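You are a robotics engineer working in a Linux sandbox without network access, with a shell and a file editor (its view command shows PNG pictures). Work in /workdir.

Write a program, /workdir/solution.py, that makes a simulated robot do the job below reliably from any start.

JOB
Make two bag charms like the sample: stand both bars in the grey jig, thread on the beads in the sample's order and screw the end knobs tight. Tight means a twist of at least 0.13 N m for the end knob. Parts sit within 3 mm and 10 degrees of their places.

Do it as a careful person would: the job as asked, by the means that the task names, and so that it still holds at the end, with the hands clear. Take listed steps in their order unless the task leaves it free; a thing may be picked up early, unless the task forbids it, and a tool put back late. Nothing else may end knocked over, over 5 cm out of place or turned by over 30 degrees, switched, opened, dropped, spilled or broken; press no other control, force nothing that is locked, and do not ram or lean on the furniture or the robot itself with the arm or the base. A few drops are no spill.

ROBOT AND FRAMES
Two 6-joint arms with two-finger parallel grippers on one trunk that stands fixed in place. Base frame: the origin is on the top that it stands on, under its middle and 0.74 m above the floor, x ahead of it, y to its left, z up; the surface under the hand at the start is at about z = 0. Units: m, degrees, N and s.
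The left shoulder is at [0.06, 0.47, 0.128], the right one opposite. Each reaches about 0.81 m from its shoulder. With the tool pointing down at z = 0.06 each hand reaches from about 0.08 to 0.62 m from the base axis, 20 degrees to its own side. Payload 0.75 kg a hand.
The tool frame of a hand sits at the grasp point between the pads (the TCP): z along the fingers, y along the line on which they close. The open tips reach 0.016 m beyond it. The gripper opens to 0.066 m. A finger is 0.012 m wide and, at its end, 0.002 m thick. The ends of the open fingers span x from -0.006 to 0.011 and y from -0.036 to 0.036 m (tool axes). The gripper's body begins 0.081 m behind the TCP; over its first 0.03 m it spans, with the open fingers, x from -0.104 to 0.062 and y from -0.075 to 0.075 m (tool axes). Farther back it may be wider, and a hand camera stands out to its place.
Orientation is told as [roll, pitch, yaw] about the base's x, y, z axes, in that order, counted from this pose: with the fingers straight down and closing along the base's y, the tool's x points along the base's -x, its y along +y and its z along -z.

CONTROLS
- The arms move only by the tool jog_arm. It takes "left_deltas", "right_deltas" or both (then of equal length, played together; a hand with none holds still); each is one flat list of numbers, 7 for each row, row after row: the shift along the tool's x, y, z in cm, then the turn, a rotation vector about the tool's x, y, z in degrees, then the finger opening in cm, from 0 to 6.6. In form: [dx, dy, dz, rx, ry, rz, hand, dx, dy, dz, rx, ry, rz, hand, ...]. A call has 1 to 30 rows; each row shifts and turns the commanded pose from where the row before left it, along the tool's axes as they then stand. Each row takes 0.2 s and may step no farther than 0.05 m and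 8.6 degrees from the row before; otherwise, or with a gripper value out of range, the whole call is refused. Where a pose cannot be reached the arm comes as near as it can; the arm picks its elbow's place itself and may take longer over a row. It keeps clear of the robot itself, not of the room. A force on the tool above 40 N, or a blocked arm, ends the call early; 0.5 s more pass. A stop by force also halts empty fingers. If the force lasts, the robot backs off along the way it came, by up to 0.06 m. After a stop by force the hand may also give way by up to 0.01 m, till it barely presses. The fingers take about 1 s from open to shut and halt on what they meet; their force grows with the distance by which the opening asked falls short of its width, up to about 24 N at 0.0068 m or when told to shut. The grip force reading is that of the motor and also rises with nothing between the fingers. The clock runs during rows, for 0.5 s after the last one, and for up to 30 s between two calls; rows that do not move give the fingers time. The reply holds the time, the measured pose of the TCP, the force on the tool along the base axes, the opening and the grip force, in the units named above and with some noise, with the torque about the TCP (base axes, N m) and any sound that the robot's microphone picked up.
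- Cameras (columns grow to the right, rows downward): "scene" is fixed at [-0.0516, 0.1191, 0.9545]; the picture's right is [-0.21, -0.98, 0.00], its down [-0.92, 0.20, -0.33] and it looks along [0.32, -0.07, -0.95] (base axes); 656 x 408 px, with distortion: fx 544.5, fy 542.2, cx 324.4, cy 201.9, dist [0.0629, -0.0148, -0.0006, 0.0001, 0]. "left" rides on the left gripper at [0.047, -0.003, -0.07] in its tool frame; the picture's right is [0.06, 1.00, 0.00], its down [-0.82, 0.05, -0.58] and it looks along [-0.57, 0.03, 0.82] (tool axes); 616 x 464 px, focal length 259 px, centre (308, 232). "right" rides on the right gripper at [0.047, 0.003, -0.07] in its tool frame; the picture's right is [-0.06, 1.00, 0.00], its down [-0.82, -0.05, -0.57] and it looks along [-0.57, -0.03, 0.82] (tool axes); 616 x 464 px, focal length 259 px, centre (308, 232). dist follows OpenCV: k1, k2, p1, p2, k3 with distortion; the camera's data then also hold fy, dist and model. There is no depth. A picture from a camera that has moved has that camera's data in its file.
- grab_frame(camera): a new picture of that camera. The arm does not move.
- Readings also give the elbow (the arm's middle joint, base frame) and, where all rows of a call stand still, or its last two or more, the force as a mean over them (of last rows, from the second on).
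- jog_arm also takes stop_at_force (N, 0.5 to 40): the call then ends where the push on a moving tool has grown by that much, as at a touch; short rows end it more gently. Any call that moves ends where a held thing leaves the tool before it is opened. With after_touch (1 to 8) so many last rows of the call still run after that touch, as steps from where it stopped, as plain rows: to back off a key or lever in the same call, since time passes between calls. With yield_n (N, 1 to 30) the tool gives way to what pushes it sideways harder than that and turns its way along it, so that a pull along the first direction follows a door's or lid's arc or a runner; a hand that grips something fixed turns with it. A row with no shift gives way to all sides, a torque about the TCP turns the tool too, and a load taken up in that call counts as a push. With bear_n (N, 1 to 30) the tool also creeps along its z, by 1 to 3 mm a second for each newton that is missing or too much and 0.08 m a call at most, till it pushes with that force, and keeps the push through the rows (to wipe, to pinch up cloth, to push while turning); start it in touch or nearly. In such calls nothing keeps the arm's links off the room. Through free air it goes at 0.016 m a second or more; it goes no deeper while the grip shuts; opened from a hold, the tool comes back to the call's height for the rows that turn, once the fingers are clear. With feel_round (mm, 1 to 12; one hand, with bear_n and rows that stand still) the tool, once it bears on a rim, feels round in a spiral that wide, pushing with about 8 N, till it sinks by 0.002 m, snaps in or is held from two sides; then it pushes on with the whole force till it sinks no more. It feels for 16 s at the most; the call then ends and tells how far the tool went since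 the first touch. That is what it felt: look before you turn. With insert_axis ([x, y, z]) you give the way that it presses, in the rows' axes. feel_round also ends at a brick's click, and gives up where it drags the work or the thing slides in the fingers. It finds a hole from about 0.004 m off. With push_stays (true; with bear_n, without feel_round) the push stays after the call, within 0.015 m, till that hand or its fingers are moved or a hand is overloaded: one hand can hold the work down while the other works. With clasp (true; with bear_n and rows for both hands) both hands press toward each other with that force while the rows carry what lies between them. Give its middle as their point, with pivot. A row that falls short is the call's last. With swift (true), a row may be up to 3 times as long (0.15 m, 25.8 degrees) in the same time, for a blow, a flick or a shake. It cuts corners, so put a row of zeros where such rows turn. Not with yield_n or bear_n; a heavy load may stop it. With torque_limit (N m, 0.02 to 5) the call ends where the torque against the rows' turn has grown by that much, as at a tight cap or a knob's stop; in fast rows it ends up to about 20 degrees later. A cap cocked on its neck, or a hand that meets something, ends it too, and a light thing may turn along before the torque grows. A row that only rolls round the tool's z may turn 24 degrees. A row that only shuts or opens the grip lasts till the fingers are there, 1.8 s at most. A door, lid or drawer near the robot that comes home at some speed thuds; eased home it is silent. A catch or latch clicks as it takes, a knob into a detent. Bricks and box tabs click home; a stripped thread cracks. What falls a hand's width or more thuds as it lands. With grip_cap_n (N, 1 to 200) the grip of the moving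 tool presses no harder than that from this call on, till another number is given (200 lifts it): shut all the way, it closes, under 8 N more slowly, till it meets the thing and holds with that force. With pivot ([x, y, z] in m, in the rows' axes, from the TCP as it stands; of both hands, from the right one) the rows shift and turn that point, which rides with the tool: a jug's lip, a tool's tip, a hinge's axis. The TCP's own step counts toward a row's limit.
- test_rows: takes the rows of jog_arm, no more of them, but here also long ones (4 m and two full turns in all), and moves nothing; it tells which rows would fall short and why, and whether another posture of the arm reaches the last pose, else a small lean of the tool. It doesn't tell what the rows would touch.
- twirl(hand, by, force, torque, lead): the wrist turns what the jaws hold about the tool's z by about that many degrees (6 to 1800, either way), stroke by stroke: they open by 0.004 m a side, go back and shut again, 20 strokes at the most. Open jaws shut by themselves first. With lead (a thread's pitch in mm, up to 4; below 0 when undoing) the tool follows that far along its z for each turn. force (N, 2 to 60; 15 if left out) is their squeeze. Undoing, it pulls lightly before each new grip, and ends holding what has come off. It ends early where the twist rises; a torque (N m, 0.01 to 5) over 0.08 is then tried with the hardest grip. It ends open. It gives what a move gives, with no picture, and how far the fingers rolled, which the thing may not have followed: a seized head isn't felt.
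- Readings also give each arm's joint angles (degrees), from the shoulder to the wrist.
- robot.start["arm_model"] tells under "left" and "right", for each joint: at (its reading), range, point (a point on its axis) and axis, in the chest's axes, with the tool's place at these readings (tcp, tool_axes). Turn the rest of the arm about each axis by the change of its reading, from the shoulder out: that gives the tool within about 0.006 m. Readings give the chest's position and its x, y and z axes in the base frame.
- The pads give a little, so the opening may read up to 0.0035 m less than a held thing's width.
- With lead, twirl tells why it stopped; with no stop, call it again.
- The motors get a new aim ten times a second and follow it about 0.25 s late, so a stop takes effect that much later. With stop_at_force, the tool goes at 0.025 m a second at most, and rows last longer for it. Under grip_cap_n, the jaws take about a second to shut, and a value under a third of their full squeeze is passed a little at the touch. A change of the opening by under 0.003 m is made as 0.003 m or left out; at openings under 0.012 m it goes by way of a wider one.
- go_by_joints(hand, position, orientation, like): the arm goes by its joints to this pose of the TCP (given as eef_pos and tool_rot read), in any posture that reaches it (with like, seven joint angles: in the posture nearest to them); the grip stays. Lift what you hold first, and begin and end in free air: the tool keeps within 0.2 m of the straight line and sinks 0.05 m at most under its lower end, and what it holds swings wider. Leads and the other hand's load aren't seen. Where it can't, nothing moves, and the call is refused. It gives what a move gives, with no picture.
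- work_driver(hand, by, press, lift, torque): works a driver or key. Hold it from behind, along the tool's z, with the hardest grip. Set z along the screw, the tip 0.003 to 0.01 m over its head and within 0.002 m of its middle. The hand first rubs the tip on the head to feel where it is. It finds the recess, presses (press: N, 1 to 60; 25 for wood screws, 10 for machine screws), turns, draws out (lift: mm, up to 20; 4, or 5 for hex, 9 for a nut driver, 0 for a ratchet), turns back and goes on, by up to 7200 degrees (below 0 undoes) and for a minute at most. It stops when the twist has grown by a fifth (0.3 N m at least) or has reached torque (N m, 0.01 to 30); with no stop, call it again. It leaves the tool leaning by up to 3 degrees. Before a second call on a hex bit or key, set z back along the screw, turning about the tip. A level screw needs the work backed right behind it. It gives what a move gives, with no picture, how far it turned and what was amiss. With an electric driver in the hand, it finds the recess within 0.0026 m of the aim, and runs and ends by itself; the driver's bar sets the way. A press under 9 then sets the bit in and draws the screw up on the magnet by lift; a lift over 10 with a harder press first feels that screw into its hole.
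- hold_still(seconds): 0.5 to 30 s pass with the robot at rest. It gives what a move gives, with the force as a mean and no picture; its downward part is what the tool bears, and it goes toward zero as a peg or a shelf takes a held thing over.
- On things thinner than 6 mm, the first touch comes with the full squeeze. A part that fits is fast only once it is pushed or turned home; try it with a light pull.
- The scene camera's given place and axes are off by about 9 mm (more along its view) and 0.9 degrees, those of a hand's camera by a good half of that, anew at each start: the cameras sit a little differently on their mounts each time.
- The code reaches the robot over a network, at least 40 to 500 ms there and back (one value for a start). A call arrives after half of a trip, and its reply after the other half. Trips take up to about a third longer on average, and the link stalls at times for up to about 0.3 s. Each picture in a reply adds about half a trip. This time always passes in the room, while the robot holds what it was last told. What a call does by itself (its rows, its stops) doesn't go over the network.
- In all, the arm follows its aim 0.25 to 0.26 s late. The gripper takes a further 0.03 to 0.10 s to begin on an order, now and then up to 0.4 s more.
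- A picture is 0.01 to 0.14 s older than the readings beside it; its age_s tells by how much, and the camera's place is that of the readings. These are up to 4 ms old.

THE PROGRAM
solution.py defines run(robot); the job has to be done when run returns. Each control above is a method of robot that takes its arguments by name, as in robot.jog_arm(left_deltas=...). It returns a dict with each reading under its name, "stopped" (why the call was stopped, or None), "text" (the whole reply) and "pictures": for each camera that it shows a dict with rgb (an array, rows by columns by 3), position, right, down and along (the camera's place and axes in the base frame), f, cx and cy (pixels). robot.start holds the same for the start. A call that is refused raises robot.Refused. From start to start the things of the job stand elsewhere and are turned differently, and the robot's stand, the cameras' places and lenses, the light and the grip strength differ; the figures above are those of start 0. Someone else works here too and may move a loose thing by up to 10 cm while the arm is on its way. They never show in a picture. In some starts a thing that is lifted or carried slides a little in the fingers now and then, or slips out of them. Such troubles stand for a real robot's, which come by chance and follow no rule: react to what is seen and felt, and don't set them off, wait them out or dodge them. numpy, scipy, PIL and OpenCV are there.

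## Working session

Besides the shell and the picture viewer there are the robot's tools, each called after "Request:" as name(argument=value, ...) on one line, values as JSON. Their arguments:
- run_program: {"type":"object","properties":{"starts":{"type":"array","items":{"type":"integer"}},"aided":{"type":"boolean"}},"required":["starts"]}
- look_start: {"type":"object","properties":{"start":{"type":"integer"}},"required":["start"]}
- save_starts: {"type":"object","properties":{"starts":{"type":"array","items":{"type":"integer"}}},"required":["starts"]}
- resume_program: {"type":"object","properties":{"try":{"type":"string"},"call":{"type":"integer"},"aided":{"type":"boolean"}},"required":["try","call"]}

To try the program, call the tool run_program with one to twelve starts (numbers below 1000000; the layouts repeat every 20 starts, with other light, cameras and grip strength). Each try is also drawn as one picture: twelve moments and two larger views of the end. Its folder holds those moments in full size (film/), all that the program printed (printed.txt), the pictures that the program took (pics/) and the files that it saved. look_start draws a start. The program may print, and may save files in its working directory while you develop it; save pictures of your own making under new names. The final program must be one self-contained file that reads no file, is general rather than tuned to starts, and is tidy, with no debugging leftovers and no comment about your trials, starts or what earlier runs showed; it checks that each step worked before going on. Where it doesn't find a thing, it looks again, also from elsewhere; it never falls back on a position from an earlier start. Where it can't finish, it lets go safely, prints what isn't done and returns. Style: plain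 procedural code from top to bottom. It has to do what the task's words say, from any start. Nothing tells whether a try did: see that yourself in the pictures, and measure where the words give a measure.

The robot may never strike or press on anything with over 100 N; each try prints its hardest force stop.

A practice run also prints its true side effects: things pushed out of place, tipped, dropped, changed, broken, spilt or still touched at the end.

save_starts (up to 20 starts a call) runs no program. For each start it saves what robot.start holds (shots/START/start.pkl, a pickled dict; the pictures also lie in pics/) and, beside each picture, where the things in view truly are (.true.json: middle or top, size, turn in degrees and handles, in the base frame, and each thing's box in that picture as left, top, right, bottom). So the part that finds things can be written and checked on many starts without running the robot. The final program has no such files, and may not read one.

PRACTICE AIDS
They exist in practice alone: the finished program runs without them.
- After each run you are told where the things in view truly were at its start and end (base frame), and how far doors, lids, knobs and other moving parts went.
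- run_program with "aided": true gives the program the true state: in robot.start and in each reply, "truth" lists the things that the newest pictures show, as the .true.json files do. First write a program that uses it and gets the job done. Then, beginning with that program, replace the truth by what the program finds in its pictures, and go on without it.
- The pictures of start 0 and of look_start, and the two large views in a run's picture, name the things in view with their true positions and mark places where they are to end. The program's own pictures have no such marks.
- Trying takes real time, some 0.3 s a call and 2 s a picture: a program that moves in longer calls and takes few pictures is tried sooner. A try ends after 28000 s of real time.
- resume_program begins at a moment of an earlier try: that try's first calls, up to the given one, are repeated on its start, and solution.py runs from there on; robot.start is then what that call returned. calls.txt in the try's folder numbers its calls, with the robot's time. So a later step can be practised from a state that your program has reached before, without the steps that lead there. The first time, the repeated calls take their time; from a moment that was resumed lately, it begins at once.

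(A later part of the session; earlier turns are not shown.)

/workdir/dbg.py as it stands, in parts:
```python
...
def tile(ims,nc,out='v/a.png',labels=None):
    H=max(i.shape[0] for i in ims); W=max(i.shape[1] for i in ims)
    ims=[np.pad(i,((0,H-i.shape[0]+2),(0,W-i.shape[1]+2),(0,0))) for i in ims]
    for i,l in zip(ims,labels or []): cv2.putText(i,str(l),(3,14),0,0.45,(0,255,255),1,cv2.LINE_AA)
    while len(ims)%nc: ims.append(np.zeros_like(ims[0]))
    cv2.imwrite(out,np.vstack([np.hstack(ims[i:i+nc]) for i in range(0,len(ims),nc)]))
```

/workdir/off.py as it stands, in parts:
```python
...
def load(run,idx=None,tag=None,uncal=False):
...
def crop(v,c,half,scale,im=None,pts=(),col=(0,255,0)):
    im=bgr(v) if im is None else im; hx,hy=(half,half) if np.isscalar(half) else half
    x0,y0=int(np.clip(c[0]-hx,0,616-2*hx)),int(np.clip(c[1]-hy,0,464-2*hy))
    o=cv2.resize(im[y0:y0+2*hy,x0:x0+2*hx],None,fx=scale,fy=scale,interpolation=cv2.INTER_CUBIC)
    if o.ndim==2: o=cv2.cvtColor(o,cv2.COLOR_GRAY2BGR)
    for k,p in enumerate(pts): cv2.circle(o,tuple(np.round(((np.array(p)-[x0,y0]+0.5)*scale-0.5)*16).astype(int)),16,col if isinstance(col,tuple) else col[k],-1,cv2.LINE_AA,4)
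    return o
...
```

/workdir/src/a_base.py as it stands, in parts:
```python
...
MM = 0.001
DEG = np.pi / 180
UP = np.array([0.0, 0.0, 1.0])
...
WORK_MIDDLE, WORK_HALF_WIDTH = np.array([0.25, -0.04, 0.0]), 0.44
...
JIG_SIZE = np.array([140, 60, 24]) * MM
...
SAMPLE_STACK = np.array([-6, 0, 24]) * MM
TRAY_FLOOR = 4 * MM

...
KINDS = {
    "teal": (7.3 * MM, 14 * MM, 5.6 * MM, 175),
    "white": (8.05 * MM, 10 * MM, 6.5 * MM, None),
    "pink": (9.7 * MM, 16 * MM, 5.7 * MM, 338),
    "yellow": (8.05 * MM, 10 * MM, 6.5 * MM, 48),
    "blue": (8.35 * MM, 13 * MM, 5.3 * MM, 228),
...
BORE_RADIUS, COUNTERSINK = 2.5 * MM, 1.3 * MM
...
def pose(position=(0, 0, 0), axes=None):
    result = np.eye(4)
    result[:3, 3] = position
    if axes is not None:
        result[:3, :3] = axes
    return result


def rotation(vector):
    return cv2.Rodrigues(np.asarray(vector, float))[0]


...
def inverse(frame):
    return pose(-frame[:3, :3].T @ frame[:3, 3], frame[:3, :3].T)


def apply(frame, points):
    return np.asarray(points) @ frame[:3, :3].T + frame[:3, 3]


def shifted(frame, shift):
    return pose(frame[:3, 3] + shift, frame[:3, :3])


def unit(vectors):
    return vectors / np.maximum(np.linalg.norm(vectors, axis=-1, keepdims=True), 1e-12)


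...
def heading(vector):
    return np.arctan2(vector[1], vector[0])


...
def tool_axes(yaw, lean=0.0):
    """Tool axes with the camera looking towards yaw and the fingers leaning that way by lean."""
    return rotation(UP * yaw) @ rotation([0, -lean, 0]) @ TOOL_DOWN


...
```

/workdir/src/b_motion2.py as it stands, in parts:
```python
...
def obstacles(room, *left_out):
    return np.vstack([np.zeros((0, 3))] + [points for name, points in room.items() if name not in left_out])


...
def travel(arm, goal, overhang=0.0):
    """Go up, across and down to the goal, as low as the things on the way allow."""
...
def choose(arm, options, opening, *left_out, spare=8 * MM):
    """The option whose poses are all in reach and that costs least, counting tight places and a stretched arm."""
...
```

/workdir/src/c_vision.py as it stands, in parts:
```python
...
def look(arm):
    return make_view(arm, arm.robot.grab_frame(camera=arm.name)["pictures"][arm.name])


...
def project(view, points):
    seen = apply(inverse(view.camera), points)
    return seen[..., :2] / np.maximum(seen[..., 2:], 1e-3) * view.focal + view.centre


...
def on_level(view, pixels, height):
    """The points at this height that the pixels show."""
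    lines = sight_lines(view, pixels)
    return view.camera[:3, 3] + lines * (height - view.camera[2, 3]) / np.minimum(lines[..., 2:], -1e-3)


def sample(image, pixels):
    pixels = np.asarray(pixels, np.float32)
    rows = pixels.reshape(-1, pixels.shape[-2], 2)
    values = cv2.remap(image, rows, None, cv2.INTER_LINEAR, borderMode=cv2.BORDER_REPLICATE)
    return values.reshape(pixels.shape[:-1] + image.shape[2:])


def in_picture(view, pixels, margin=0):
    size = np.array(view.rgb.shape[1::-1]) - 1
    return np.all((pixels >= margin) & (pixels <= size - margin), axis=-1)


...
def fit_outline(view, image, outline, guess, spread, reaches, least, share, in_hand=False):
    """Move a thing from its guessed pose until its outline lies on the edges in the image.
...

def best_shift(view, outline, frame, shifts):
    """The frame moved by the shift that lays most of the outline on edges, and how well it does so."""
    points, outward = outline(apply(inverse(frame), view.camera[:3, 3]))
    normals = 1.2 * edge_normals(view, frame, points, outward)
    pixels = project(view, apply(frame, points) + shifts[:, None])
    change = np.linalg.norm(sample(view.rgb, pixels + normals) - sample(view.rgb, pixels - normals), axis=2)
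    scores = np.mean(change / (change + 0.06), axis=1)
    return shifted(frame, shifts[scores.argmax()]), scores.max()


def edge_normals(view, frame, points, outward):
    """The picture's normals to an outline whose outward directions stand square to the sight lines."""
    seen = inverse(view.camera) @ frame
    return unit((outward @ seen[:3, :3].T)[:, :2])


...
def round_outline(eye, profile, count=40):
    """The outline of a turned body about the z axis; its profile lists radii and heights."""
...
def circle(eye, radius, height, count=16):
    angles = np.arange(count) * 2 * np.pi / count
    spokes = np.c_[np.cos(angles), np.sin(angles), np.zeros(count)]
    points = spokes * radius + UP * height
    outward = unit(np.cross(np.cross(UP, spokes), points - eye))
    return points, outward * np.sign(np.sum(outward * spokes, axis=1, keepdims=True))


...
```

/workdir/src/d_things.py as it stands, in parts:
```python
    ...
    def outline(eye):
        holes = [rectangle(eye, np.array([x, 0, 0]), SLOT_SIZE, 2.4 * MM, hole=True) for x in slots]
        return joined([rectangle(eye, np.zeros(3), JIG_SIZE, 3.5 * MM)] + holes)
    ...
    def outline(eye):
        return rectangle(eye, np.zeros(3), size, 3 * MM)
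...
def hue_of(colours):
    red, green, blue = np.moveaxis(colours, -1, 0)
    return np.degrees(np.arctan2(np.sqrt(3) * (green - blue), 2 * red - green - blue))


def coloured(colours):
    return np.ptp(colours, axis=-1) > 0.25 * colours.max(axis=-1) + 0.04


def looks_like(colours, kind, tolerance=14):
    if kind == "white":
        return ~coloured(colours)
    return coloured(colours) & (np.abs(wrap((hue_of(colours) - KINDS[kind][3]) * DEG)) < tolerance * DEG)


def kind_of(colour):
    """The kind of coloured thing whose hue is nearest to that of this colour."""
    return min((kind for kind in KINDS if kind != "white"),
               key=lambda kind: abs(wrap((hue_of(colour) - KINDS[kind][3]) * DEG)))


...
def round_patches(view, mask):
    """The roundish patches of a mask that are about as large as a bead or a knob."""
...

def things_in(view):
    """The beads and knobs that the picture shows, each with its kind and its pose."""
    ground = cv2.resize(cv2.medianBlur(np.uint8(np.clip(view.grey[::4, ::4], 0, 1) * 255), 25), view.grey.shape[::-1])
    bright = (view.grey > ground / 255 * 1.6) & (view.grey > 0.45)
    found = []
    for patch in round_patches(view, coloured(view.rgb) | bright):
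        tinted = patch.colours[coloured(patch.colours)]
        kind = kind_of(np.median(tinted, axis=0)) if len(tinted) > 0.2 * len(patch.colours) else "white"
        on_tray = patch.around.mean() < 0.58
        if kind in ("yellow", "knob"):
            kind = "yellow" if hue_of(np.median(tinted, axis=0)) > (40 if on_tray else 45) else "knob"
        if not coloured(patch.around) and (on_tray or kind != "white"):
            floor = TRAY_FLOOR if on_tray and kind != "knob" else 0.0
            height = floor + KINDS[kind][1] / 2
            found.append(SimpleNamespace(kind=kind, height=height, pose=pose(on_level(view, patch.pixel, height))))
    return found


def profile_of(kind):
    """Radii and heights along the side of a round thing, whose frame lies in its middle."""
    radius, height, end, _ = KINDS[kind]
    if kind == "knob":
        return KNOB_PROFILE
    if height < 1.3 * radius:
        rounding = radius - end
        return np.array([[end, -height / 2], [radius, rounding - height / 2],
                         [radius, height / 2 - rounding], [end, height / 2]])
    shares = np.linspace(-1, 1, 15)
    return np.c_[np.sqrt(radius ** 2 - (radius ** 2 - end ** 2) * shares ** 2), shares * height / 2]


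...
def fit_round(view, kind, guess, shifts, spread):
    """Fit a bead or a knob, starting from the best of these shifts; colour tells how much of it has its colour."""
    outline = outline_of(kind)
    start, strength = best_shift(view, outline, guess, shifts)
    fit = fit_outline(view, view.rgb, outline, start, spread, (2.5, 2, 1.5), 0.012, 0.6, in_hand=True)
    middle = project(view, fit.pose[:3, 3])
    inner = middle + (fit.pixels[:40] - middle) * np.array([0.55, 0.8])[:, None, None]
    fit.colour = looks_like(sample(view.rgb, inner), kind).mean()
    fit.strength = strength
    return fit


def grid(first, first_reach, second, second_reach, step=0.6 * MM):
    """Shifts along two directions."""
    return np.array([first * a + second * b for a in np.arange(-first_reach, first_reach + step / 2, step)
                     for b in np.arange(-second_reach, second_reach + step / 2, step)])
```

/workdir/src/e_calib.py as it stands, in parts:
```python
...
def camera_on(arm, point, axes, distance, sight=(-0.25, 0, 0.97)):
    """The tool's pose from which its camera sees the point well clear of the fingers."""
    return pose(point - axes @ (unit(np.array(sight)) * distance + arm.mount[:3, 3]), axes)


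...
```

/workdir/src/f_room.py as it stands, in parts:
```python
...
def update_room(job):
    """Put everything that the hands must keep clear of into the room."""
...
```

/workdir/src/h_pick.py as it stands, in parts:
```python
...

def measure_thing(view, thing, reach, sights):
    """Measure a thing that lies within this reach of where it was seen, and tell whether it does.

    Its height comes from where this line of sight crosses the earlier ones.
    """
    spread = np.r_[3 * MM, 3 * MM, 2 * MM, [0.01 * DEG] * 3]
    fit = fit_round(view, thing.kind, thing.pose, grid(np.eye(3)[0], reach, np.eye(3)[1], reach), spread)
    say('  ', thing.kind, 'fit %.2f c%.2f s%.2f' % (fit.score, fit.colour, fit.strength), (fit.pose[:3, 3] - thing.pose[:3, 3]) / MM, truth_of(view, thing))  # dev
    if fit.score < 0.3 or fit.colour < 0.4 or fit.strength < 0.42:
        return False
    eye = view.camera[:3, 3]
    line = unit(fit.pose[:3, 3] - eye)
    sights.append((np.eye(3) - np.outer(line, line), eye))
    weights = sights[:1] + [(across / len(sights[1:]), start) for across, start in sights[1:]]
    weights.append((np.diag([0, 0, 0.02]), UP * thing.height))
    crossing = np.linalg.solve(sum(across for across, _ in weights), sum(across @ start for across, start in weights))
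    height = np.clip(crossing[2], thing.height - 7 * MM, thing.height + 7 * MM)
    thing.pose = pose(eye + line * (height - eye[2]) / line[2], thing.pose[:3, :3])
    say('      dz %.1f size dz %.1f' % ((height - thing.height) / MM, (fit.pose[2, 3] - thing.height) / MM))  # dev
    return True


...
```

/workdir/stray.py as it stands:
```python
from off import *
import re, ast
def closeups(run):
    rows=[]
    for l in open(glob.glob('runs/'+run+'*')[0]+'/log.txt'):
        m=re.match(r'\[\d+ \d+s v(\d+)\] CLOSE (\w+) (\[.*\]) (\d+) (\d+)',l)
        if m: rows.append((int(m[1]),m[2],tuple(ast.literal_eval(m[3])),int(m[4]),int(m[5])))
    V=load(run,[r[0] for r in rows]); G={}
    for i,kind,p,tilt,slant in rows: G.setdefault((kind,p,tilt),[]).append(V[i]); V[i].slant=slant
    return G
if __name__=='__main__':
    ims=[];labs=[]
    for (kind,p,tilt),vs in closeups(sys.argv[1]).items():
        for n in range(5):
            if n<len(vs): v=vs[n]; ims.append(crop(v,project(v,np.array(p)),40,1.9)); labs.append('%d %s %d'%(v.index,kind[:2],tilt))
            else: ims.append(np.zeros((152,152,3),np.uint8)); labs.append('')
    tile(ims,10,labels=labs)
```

View /workdir/v/a.png

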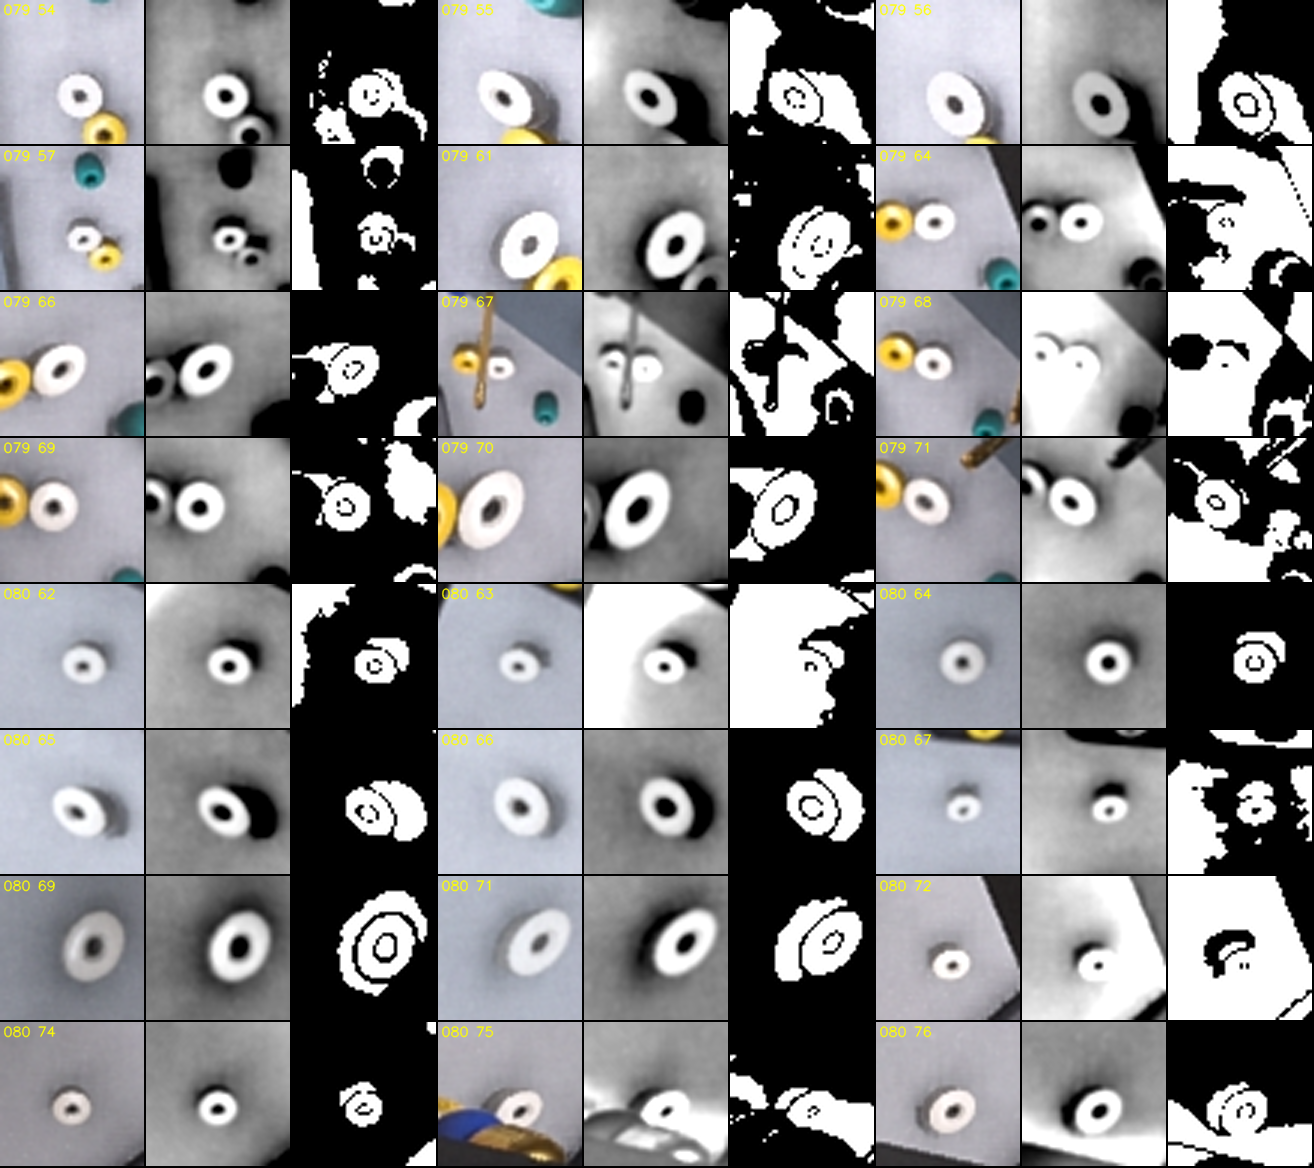

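```bash
cd /workdir; python - <<'E'
import re
def sub(f,a,b):
    s=open(f).read(); assert s.count(a)==1,(f,a,s.count(a)); open(f,'w').write(s.replace(a,b))
sub('src/d_things.py','''def things_in(view):
    """The beads and knobs that the picture shows, each with its kind and its pose."""
    ground = cv2.resize(cv2.medianBlur(np.uint8(np.clip(view.grey[::4, ::4], 0, 1) * 255), 25), view.grey.shape[::-1])
    bright = (view.grey > ground / 255 * 1.6) & (view.grey > 0.45)
    found = []
    for patch in round_patches(view, coloured(view.rgb) | bright):
        tinted = patch.colours[coloured(patch.colours)]
        kind = kind_of(np.median(tinted, axis=0)) if len(tinted) > 0.2 * len(patch.colours) else "white"
        on_tray = patch.around.mean() < 0.58
        if kind in ("yellow", "knob"):
            kind = "yellow" if hue_of(np.median(tinted, axis=0)) > (40 if on_tray else 45) else "knob"
        if not coloured(patch.around) and (on_tray or kind != "white"):
            floor = TRAY_FLOOR if on_tray and kind != "knob" else 0.0
            height = floor + KINDS[kind][1] / 2
            found.append(SimpleNamespace(kind=kind, height=height, pose=pose(on_level(view, patch.pixel, height))))
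    return found
''','''def thing_at(view, pixel, kind, floor):
    height = floor + KINDS[kind][1] / 2
    return SimpleNamespace(kind=kind, height=height, pose=pose(on_level(view, pixel, height)))


def things_in(view):
    """The beads and knobs that the picture shows, each with its kind and its pose."""
    ground = cv2.resize(cv2.medianBlur(np.uint8(np.clip(view.grey[::4, ::4], 0, 1) * 255), 25), view.grey.shape[::-1])
    bright = (view.grey > ground / 255 * 1.6) & (view.grey > 0.45)
    found = []
    for patch in round_patches(view, coloured(view.rgb) | bright):
        tinted = patch.colours[coloured(patch.colours)]
        kind = kind_of(np.median(tinted, axis=0)) if len(tinted) > 0.2 * len(patch.colours) else "white"
        on_tray = patch.around.mean() < 0.58
        if kind in ("yellow", "knob"):
            kind = "yellow" if hue_of(np.median(tinted, axis=0)) > (40 if on_tray else 45) else "knob"
        if not coloured(patch.around) and (on_tray or kind != "white"):
            found.append(thing_at(view, patch.pixel, kind, TRAY_FLOOR if on_tray and kind != "knob" else 0.0))
    return found


def strays_in(view, kind, jig):
    """The things in the picture that may be of this kind, also where they touch others or lie on the jig."""
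    mask = looks_like(view.rgb, kind, 20 if kind in ("teal", "blue") else 12)
    if kind == "white":
        mask &= cv2.morphologyEx(view.grey, cv2.MORPH_TOPHAT, np.ones((25, 25), np.uint8)) > 0.12 * view.grey
        mask = cv2.morphologyEx(np.uint8(mask & (view.grey > 0.45)), cv2.MORPH_OPEN, np.ones((2, 2), np.uint8))
    found = []
    for patch in round_patches(view, mask):
        thing = thing_at(view, patch.pixel, kind, JIG_SIZE[2])
        if np.any(np.abs(apply(inverse(jig), thing.pose[:3, 3])[:2]) > JIG_SIZE[:2] / 2):
            thing = thing_at(view, patch.pixel, kind, TRAY_FLOOR / 2)
        if not coloured(patch.around):
            found.append(thing)
    return found
''')
E
cat > f2.py <<'E'
from off import *
from collections import Counter
K=lambda t:'knob' if 'knob' in t['name'] else t['name'].split()[0]
ims=[];labs=[]
for run,idx in (('079',range(52,72)),('080',range(62,82))):
    V=load(run,list(idx)); hit=Counter(); old=Counter(); ALL={}
    for k,v in V.items():
        T=[t for t in v.truth if t['name'].split()[-1] in('bead','knob')]
        for t in T: ALL[K(t),tuple(np.round(np.array(t['centre'])*1000).astype(int).tolist()),t['tilt']]=1
    for k,v in V.items():
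        job=v.job; job.room={}; update_room(job)
        def near(th): 
            c=[key for key in ALL if np.linalg.norm(np.array(key[1])*MM-th.pose[:3,3])<0.016]
            c=[key for key in c if key[0]==th.kind] ; return c[0] if c else None
        for th in things_in(v):
            if near(th): old[near(th)]+=1
        eye=v.camera[:3,3]; taken=obstacles(job.room,'jig','sample stand',*map(id,job.loose))
        for kind in ('teal','white','pink','yellow','blue','knob'):
            for th in strays_in(v,kind,job.jig):
                place=th.pose[:3,3]; beside=np.linalg.norm(np.cross(taken - eye, unit(place - eye)), axis=1)
                if not(in_picture(v,project(v,place),15) and unit(place-eye)[2]<-0.7 and beside[taken[:,2]>0.015].min()>9*MM and abs(place[1])<WORK_HALF_WIDTH): continue
                if near(th): hit[near(th)]+=1
                else: ims.append(crop(v,project(v,place),30,2.2)); labs.append('%s %d %s'%(run[1:],k,kind))
    for key in ALL: print(run,key,old[key],hit[key])
print(len(ims)); tile(ims[:80],10,labels=labs[:80])
E
python f2.py
```

```text
079 ('teal', (240, -127, 8), 93) 9 9
079 ('white', (412, 56, 9), 0) 8 5
079 ('pink', (433, 190, 14), 47) 0 5
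079 ('yellow', (262, 39, 5), 0) 10 10
079 ('blue', (245, -18, 8), 68) 10 9
079 ('teal', (233, 86, 7), 180) 10 8
079 ('white', (247, 47, 5), 0) 0 7
079 ('pink', (376, 67, 12), 0) 9 6
079 ('yellow', (294, 13, 8), 82) 13 10
079 ('blue', (454, 163, 11), 0) 0 6
079 ('knob', (327, 32, 8), 0) 14 11
079 ('knob', (222, -59, 32), 0) 0 0
079 ('purple', (447, 181, 11), 0) 0 0
079 ('red', (391, 151, 12), 0) 9 0
080 ('teal', (319, 187, 12), 87) 6 6
080 ('white', (312, 38, 5), 0) 0 10
080 ('pink', (292, 193, 12), 0) 8 5
080 ('yellow', (295, 92, 9), 0) 11 11
080 ('blue', (287, 149, 11), 0) 8 7
080 ('teal', (303, 166, 12), 87) 7 6
080 ('white', (319, 147, 9), 0) 8 6
080 ('pink', (207, 133, 8), 180) 8 7
080 ('yellow', (262, 183, 12), 82) 9 7
080 ('blue', (246, 50, 7), 0) 11 9
080 ('knob', (320, -126, 8), 136) 4 8
080 ('knob', (82, -161, 10), 45) 7 6
080 ('red', (325, 207, 12), 0) 7 0
080 ('purple', (361, 258, 11), 0) 6 0
105
```

View /workdir/v/a.png

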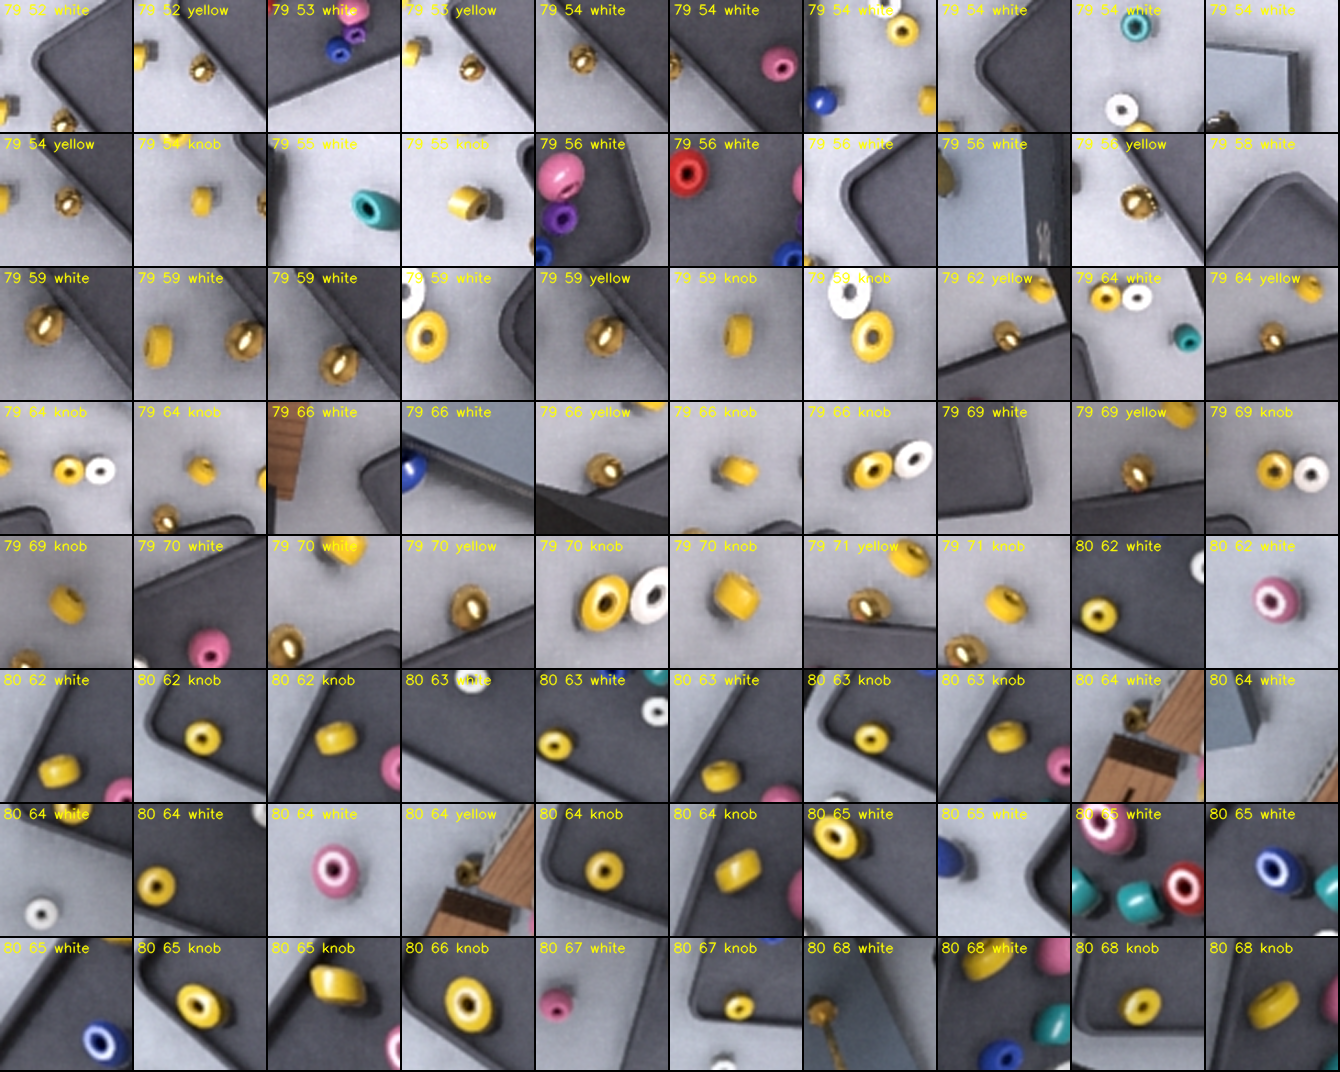

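```bash
cd /workdir; cp src_bak8/d_things.py src/d_things.py; cat > ed.py <<'E'
def sub(f,a,b):
    s=open(f).read(); assert s.count(a)==1,(f,a,s.count(a)); open(f,'w').write(s.replace(a,b))
E
python - <<'E'
from ed import sub
s=open('src/d_things.py').read()
a=s[s.index('def things_in(view):'):s.index('def profile_of(kind):')]
sub('src/d_things.py',a,'''def mask_of(view, kind):
    """The pixels that may show a thing of this kind."""
    mask = looks_like(view.rgb, kind, 12)
    if kind == "white":
        mask &= cv2.morphologyEx(view.grey, cv2.MORPH_TOPHAT, np.ones((25, 25), np.uint8)) > 0.12 * view.grey + 0.03
    return mask


def things_in(view, jig, sought):
    """The beads and knobs that the picture shows, each with its kind and its pose.

    Those of the sought kinds are also made out where they touch others or lie on ground of their own colour.
    """
    ground = cv2.resize(cv2.medianBlur(np.uint8(np.clip(view.grey[::4, ::4], 0, 1) * 255), 25), view.grey.shape[::-1])
    bright = (view.grey > ground / 255 * 1.6) & (view.grey > 0.45)
    masks = [coloured(view.rgb) | bright] + [mask_of(view, kind) for kind in sought]
    found = []
    for patch in (patch for mask in masks for patch in round_patches(view, mask)):
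        tinted = patch.colours[coloured(patch.colours)]
        kind = kind_of(np.median(tinted, axis=0)) if len(tinted) > 0.2 * len(patch.colours) else "white"
        on_tray = patch.around.mean() < 0.58
        if kind in ("yellow", "knob"):
            kind = "yellow" if hue_of(np.median(tinted, axis=0)) > (40 if on_tray else 45) else "knob"
        stands_out = np.median(patch.colours) > max(1.15 * patch.around.mean(), 0.6) and (on_tray or kind in sought)
        place = on_level(view, patch.pixel, JIG_SIZE[2] + KINDS[kind][1] / 2)
        if np.any(np.abs(apply(inverse(jig), place)[:2]) > JIG_SIZE[:2] / 2):
            place = on_level(view, patch.pixel, TRAY_FLOOR * (on_tray and kind != "knob") + KINDS[kind][1] / 2)
        if not coloured(patch.around) and (stands_out or kind != "white") and apart(place, found, 10 * MM):
            found.append(SimpleNamespace(kind=kind, height=place[2], pose=pose(place)))
    return found


def apart(place, things, distance):
    return all(np.linalg.norm(thing.pose[:3, 3] - place) > distance for thing in things)


''')
E
sed -i 's/for th in things_in(v):/for th in things_in(v,job.jig,[]):/; s/for th in strays_in(v,kind,job.jig):/for th in [x for x in things_in(v,job.jig,[kind]) if x.kind==kind]:/' f2.py; python f2.py
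```

```text
079 ('teal', (240, -127, 8), 93) 9 9
079 ('white', (412, 56, 9), 0) 8 7
079 ('pink', (433, 190, 14), 47) 0 5
079 ('yellow', (262, 39, 5), 0) 10 9
079 ('blue', (245, -18, 8), 68) 10 9
079 ('teal', (233, 86, 7), 180) 10 8
079 ('white', (247, 47, 5), 0) 0 4
079 ('pink', (376, 67, 12), 0) 9 6
079 ('yellow', (294, 13, 8), 82) 13 9
079 ('blue', (454, 163, 11), 0) 0 6
079 ('knob', (327, 32, 8), 0) 14 11
079 ('knob', (222, -59, 32), 0) 1 0
079 ('purple', (447, 181, 11), 0) 0 0
079 ('red', (391, 151, 12), 0) 9 0
080 ('teal', (319, 187, 12), 87) 6 6
080 ('white', (312, 38, 5), 0) 0 11
080 ('pink', (292, 193, 12), 0) 8 6
080 ('yellow', (295, 92, 9), 0) 11 11
080 ('blue', (287, 149, 11), 0) 8 8
080 ('teal', (303, 166, 12), 87) 7 6
080 ('white', (319, 147, 9), 0) 8 7
080 ('pink', (207, 133, 8), 180) 8 7
080 ('yellow', (262, 183, 12), 82) 9 7
080 ('blue', (246, 50, 7), 0) 11 9
080 ('knob', (320, -126, 8), 136) 4 8
080 ('knob', (82, -161, 10), 45) 7 6
080 ('red', (325, 207, 12), 0) 7 0
080 ('purple', (361, 258, 11), 0) 6 0
10
```

View /workdir/v/a.png

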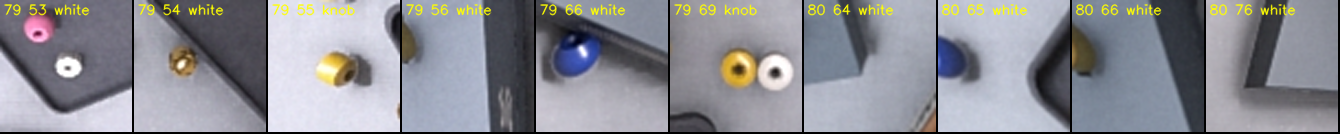

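```bash
cd /workdir; python - <<'E'
from ed import sub
sub('src/c_vision.py','''def best_shift(view, outline, frame, shifts):
    """The frame moved by the shift that lays most of the outline on edges, and how well it does so."""
    points, outward = outline(apply(inverse(frame), view.camera[:3, 3]))
    normals = 1.2 * edge_normals(view, frame, points, outward)
    pixels = project(view, apply(frame, points) + shifts[:, None])
    change = np.linalg.norm(sample(view.rgb, pixels + normals) - sample(view.rgb, pixels - normals), axis=2)
    scores = np.mean(change / (change + 0.06), axis=1)
    return shifted(frame, shifts[scores.argmax()]), scores.max()
''','''def edge_scores(view, outline, frame, shifts):
    """How well the outline lies on edges, for each of these shifts of its frame."""
    points, outward = outline(apply(inverse(frame), view.camera[:3, 3]))
    normals = 1.2 * edge_normals(view, frame, points, outward)
    pixels = project(view, apply(frame, points) + shifts[:, None])
    change = np.linalg.norm(sample(view.rgb, pixels + normals) - sample(view.rgb, pixels - normals), axis=2)
    return np.mean(change / (change + 0.06), axis=1)
''')
sub('src/d_things.py','''    start, strength = best_shift(view, outline, guess, shifts)
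    fit = fit_outline(''','''    scores = edge_scores(view, outline, guess, shifts)
    start = shifted(guess, shifts[scores.argmax()])
    fit = fit_outline(''')
sub('src/d_things.py','fit.strength = strength','fit.strength = scores.max()')
E
cat > src/h_right.py <<'E'


# ---------------------------------------------------------------- setting a fallen part upright

def close_views(arm, place):
    """Pictures of this place from above and from the sides, as far as the hand can get there."""
    arm.grip, outward, views = 40 * MM, heading(place - arm.points[1]), []
    for side, slant in np.radians([[-120, 40], [-40, 40], [0, 15], [40, 40], [120, 40]]):
        options = []
        for turn in np.radians([0, 20, -20]):
            for below in np.radians([15, 30]):
                axes, sight = tool_axes(outward + side + turn, slant - below), [-np.sin(below), 0, np.cos(below)]
                options += [SimpleNamespace(cost=3 * abs(turn) + 6 * below + 50 * distance,
                                            poses=[camera_on(arm, place, axes, distance, sight)])
                            for distance in (0.125, 0.15, 0.18)]
        option = choose(arm, options, arm.grip + 10 * MM)
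        if option is not None:
            travel(arm, option.poses[0])
            views.append(look(arm))
    return views


def match_attitude(view, kind, frame):
    """How well a thing that lies like this near here explains the picture's edges and dark bore, and its place."""
    profile, eye = profile_of(kind), apply(inverse(frame), view.camera[:3, 3])
    shifts = grid(view.camera[:3, 0], 10 * MM, view.camera[:3, 1], 10 * MM)
    scores = edge_scores(view, lambda eye: round_outline(eye, profile), frame, shifts)
    if kind != "knob" or eye[2] < 0:
        face = np.sign(eye[2]) * (profile[-1, 1] - COUNTERSINK / 2)
        rings = [apply(frame, circle(eye, radius, face, 8)[0]) + shifts[:, None] for radius in (1.5 * MM, 4.6 * MM)]
        bore, rim = (sample(view.rgb, project(view, ring)).max(axis=2).mean(axis=1) for ring in rings)
        scores += 0.3 * abs(unit(eye)[2]) * ((rim - bore) / (rim + bore + 0.05) - 0.15)
    return scores.max(), frame[:3, 3] + shifts[scores.argmax()]


def measure_attitude(views, thing):
    """Find out where and how a thing lies by trying all attitudes. Tells whether the pictures show it."""
    tilts = np.arange(0, 181 if thing.kind == "knob" else 91, 15) * DEG
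    attitudes = [rotation(UP * toward) @ rotation([0, tilt, 0]) for tilt in tilts
                 for toward in np.linspace(0, 2 * np.pi, 1 + int(24 * np.sin(tilt)), endpoint=False)]
    matches = [[match_attitude(view, thing.kind, pose(thing.pose[:3, 3], axes)) for view in views] for axes in attitudes]
    scores = np.array([[score for score, _ in row] for row in matches])
    best = int(scores.sum(axis=1).argmax())
    sights = [sight_to(view, place) for view, (_, place) in zip(views, matches[best])]
    thing.pose = pose(crossing(sights, thing.height), attitudes[best])
    thing.height = thing.pose[2, 3]
    fits = [fit_round(view, thing.kind, thing.pose, grid(np.eye(3)[0], 3 * MM, np.eye(3)[1], 3 * MM), UPRIGHT_SPREAD) for view in views]
    return scores[best], fits
E
python - <<'E'
from ed import sub
sub('src/h_pick.py','''def measure_thing(view''','''def sight_to(view, place):
    """The line of sight to a place, as the projection across it and its start."""
    line = unit(place - view.camera[:3, 3])
    return np.eye(3) - np.outer(line, line), view.camera[:3, 3]


def crossing(sights, height):
    """The point where these lines of sight cross; if they hardly do, it lies near this height."""
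    sights = sights + [(np.diag([0, 0, 0.02]), UP * height)]
    return np.linalg.solve(sum(across for across, _ in sights), sum(across @ start for across, start in sights))


def measure_thing(view''')
sub('src/h_pick.py','''    eye = view.camera[:3, 3]
    line = unit(fit.pose[:3, 3] - eye)
    sights.append((np.eye(3) - np.outer(line, line), eye))
    weights = sights[:1] + [(across / len(sights[1:]), start) for across, start in sights[1:]]
    weights.append((np.diag([0, 0, 0.02]), UP * thing.height))
    crossing = np.linalg.solve(sum(across for across, _ in weights), sum(across @ start for across, start in weights))
    height = np.clip(crossing[2], thing.height - 7 * MM, thing.height + 7 * MM)
    thing.pose = pose(eye + line * (height - eye[2]) / line[2], thing.pose[:3, :3])
''','''    sights.append(sight_to(view, fit.pose[:3, 3]))
    weighted = sights[:1] + [(across / len(sights[1:]), start) for across, start in sights[1:]]
    height = np.clip(crossing(weighted, thing.height)[2], thing.height - 7 * MM, thing.height + 7 * MM)
    thing.pose = pose(on_level(view, project(view, fit.pose[:3, 3]), height), thing.pose[:3, :3])
''')
E
cat > f3.py <<'E'
from stray import *
import multiprocessing as mp
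UPRIGHT_SPREAD=np.r_[3 * MM, 3 * MM, 2 * MM, [0.01 * DEG] * 3]
import stray, off; off.UPRIGHT_SPREAD=UPRIGHT_SPREAD
D=[]; rng=np.random.default_rng(1)
for run in ('079','080'):
    for (kind,p,tilt),vs in closeups(run).items():
        p=np.array(p); J=[t for t in vs[0].truth if 'jig' in t['name']]
        q = p + np.r_[vs[0].job.jig[:2,3] - J[0]['centre'][:2], 0] if J else p
        D.append((kind,q+rng.uniform(-4,4,3)*MM,q,tilt,vs))
        if len(D)%3==0: D.append(('white',q+np.array([rng.choice([-22,22]),rng.choice([-22,22]),0])*MM,q,'phantom',vs))
        if kind in('yellow','knob'): D.append(({'yellow':'knob','knob':'yellow'}[kind],q,q,'swapped',vs))
def work(i):
    kind,g,q,tilt,vs=D[i]; t0=time.process_time()
    th=SimpleNamespace(kind=kind,pose=pose(g),height=g[2]); s,fits=measure_attitude(vs,th)
    return '%6s %8s -> %3.0f n%d d%s score %.2f fit %.2f c %.2f s %.2f  %.0fs'%(kind,tilt,np.degrees(np.arccos(th.pose[2,2])),len(vs),np.round((th.pose[:3,3]-q)/MM),np.median(s),*[np.median([getattr(f,a) for f in fits]) for a in('score','colour','strength')],time.process_time()-t0)
with mp.Pool(2) as P:
    for l in P.imap(work,range(len(D))): print(l)
E
time python f3.py
```

```text
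  teal       93 ->  90 n5 d[-2. -0. -1.] score 0.82 fit 0.75 c 0.72 s 0.79  6s
  knob        0 ->   0 n5 d[-0. -1. -1.] score 0.77 fit 0.75 c 0.95 s 0.77  9s
yellow  swapped ->  75 n5 d[-1.  2. -0.] score 0.77 fit 0.55 c 0.82 s 0.74  6s
 white        0 ->   0 n5 d[ 1. -3. -1.] score 0.94 fit 1.00 c 1.00 s 0.90  6s
  pink       47 ->  45 n5 d[ 3. -3. -2.] score 0.83 fit 0.90 c 1.00 s 0.86  6s
yellow        0 ->   0 n5 d[ 1. -1. -1.] score 0.93 fit 0.82 c 1.00 s 0.85  6s
 white  phantom ->  90 n5 d[-25. -23.  10.] score 0.56 fit 0.41 c 1.00 s 0.52  6s
  knob  swapped -> 180 n5 d[ 1. -1. -4.] score 0.90 fit 0.70 c 1.00 s 0.84  9s
  blue       68 ->  60 n3 d[ 0. -0.  1.] score 0.80 fit 0.62 c 0.99 s 0.83  3s
 white  phantom ->  75 n3 d[ 13. -32.  -3.] score 0.59 fit 0.55 c 1.00 s 0.64  3s
  teal      180 ->   0 n5 d[ 1. -1. -1.] score 0.96 fit 0.89 c 0.81 s 0.86  5s
 white        0 ->   0 n4 d[ 1. -1. -1.] score 0.88 fit 0.82 c 1.00 s 0.87  4s
 white  phantom ->  90 n4 d[-16.  29.   6.] score 0.50 fit 0.41 c 0.88 s 0.48  5s
  pink        0 ->   0 n5 d[ 1. -2. -1.] score 0.91 fit 0.95 c 1.00 s 0.87  6s
yellow       82 ->  75 n5 d[-0. -0. -0.] score 0.85 fit 0.68 c 0.94 s 0.84  6s
 white  phantom ->   0 n5 d[-31.  25.  -4.] score 0.92 fit 0.89 c 0.03 s 0.86  6s
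  knob  swapped ->  15 n5 d[ 1. -0. -0.] score 0.82 fit 0.40 c 0.84 s 0.82  8s
  blue        0 ->   0 n5 d[ 1.  1. -3.] score 0.81 fit 0.79 c 1.00 s 0.72  6s
 white  phantom ->  60 n5 d[23. 26.  2.] score 0.53 fit 0.47 c 1.00 s 0.43  5s
  knob        0 ->   0 n5 d[ 1. -2. -0.] score 0.79 fit 0.88 c 1.00 s 0.79  8s
yellow  swapped ->  90 n5 d[ 1. -3. -3.] score 0.78 fit 0.47 c 0.88 s 0.78  5s
  knob      136 -> 135 n4 d[ 1. -1. -0.] score 0.84 fit 0.79 c 0.99 s 0.79  7s
yellow  swapped ->  45 n4 d[-1.  0.  2.] score 0.83 fit 0.57 c 0.88 s 0.79  4s
  knob       45 ->  45 n5 d[ 1. -1. -0.] score 0.78 fit 0.57 c 1.00 s 0.78  9s
 white  phantom ->  45 n5 d[20. 18.  5.] score 0.40 fit 0.28 c 1.00 s 0.30  5s
yellow  swapped ->  75 n5 d[ 1. -1. -2.] score 0.76 fit 0.57 c 0.95 s 0.76  6s
  teal       87 ->  90 n5 d[-1. -0. -1.] score 0.73 fit 0.62 c 0.96 s 0.72  6s
 white  phantom ->  75 n5 d[12. 22. -3.] score 0.55 fit 0.45 c 0.00 s 0.61  5s
 white        0 ->   0 n5 d[-0.  0. -1.] score 0.84 fit 0.82 c 1.00 s 0.82  5s
  pink        0 ->   0 n5 d[-1. -0. -1.] score 0.86 fit 0.89 c 1.00 s 0.85  5s
 white  phantom ->  15 n5 d[31. 15.  1.] score 0.76 fit 0.36 c 0.00 s 0.71  5s
yellow        0 ->   0 n5 d[-0.  0. -0.] score 0.90 fit 0.86 c 1.00 s 0.85  5s
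  knob  swapped -> 165 n5 d[ 1.  0. -3.] score 0.86 fit 0.57 c 1.00 s 0.78  7s
  blue        0 ->   0 n5 d[-1.  1. -1.] score 0.78 fit 0.80 c 1.00 s 0.76  5s
  teal       87 ->  90 n5 d[ 0. -2.  3.] score 0.72 fit 0.45 c 0.93 s 0.66  5s
 white        0 ->   0 n5 d[-0.  0. -1.] score 0.92 fit 0.98 c 1.00 s 0.87  5s
 white  phantom ->  75 n5 d[-23. -19.  12.] score 0.39 fit 0.23 c 1.00 s 0.32  5s
  pink      180 ->   0 n5 d[-0. -0. -1.] score 0.81 fit 0.64 c 1.00 s 0.78  5s
yellow       82 ->  90 n5 d[-1. -0.  1.] score 0.80 fit 0.80 c 1.00 s 0.80  5s
 white  phantom ->  75 n5 d[29. 12.  1.] score 0.72 fit 0.45 c 0.00 s 0.73  5s
  knob  swapped ->  15 n5 d[-1. -1.  1.] score 0.75 fit 0.40 c 0.96 s 0.75  8s
  blue        0 ->   0 n4 d[-0.  0. -0.] score 0.92 fit 0.80 c 1.00 s 0.85  4s
 white  phantom ->  90 n4 d[28. 30. -2.] score 0.52 fit 0.38 c 1.00 s 0.54  4s
real	2m5.203s
user	4m2.096s
sys	0m0.765s
```

```bash
cd /workdir; cat >> src/h_right.py <<'E'


def tray_rim(views, place):
    """Points on the tray's rim near this place: the border of what is dark in all pictures at the rim's height."""
    count = 71
    points = np.r_[place[:2], TRAY_RIM - MM] + grid(np.eye(3)[0], 70 * MM, np.eye(3)[1], 70 * MM, 2 * MM)
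    points, votes = points.reshape(count, count, 3), np.zeros((count, count))
    for view in views:
        pixels = project(view, points)
        shown = in_picture(view, pixels) & (sample(view.free, pixels) > 0.99) & ~coloured(sample(view.rgb, pixels))
        votes += shown * np.where(sample(view.grey, pixels) < 0.58, 1, -3)
    tray = np.zeros((count, count), np.uint8)
    dark = cv2.morphologyEx(np.uint8(votes > 0), cv2.MORPH_OPEN, np.ones((5, 5), np.uint8))
    for contour in cv2.findContours(dark, cv2.RETR_EXTERNAL, cv2.CHAIN_APPROX_SIMPLE)[0]:
        cv2.fillConvexPoly(tray, cv2.convexHull(contour), 1)
    return points[tray > cv2.erode(tray, np.ones((5, 5), np.uint8))]
E
sed -i 's/^TRAY_FLOOR = 4 \* MM/TRAY_FLOOR, TRAY_RIM = 4 * MM, 11 * MM/' src/a_base.py
cat > f4.py <<'E'
from stray import *
ims=[];labs=[]
for run in ('079','080'):
    for (kind,p,tilt),vs in closeups(run).items():
        p=np.array(p); rim=tray_rim(vs,p)
        v=min(vs,key=lambda v:v.slant)
        px=project(v,p)
        ims.append(crop(v,px,(140,140),0.85,pts=project(v,rim) if len(rim) else ()))
        hs=[]
        for v in vs:
            c=sample(v.rgb,project(v,p+grid(v.camera[:3,0],5*MM,v.camera[:3,1],5*MM,1*MM))); hs.append(c)
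        c=np.vstack(hs); t=c[coloured(c)]
        labs.append('%s %d h%.0f t%.2f'%(kind,len(rim),hue_of(np.median(t,axis=0)) if len(t) else 0,len(t)/len(c)))
print(labs)
tile(ims,6,labels=labs)
E
python f4.py
```

```text
['teal 252 h177 t0.49', 'knob 52 h37 t0.80', 'white 272 h0 t0.00', 'pink 260 h-20 t0.34', 'yellow 24 h47 t0.47', 'blue 120 h-135 t0.52', 'teal 240 h179 t0.30', 'white 68 h0 t0.00', 'pink 398 h-17 t0.51', 'yellow 88 h46 t0.50', 'blue 200 h-118 t0.62', 'knob 318 h38 t0.40', 'knob 272 h37 t0.81', 'knob 0 h39 t0.88', 'teal 462 h179 t0.83', 'white 298 h0 t0.00', 'pink 384 h-15 t1.00', 'yellow 290 h45 t0.92', 'blue 380 h-132 t0.91', 'teal 170 h178 t0.79', 'white 410 h0 t0.00', 'pink 262 h-17 t0.90', 'yellow 244 h43 t0.92', 'blue 284 h-131 t0.78']
```

View /workdir/v/a.png

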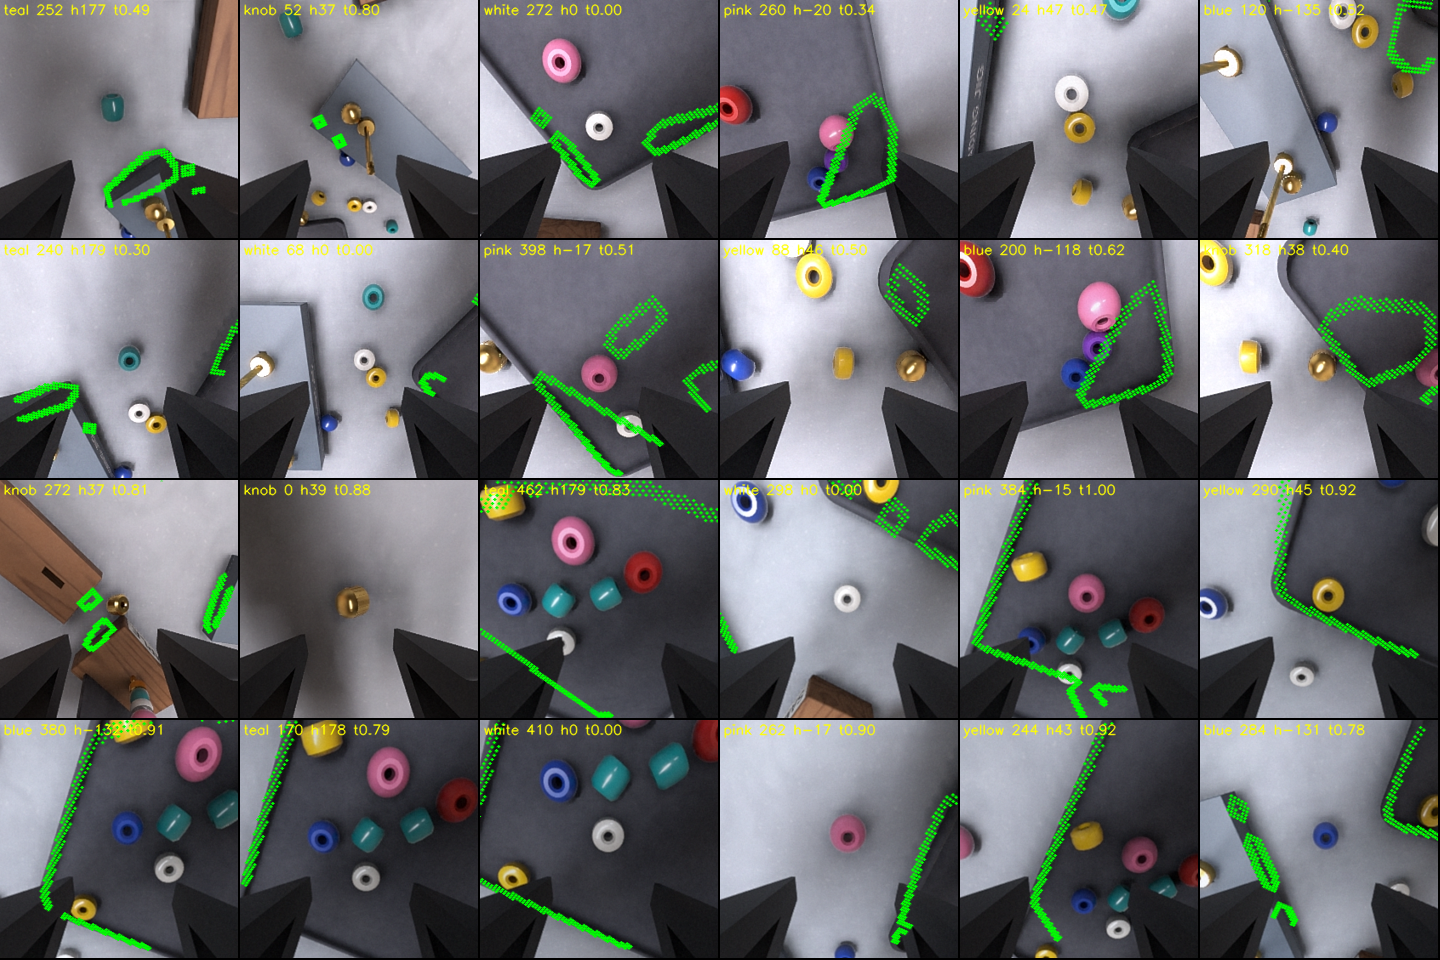

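```bash
cd /workdir; python - <<'E'
s=open('src/h_right.py').read()
s=s[:s.index('def tray_rim(')]+'''def ledges_near(views, place):
    """Points on the straight edges, such as the tray's rim, that the steepest picture shows near this place."""
    view = min(views, key=lambda view: unit(place - view.camera[:3, 3])[2])
    plain = cv2.erode(np.uint8(~coloured(view.rgb) * view.free), np.ones((5, 5), np.uint8))
    edges = cv2.Canny(np.uint8(np.clip(100 * np.log(view.grey + 0.1) + 200, 0, 255)), 35, 70) * plain
    lines = cv2.HoughLinesP(edges, 1, DEG, 20, minLineLength=35, maxLineGap=6)
    if lines is None:
        return np.zeros((0, 3))
    ends = on_level(view, lines.reshape(-1, 2, 2), TRAY_RIM)
    points = np.linspace(ends[:, 0], ends[:, 1], 40).reshape(-1, 3)
    return points[np.linalg.norm(points - place, axis=1) < 70 * MM]
'''
open('src/h_right.py','w').write(s)
E
sed -i 's/tray_rim/ledges_near/' f4.py; python f4.py >/dev/null
```

```text
(no output)
```

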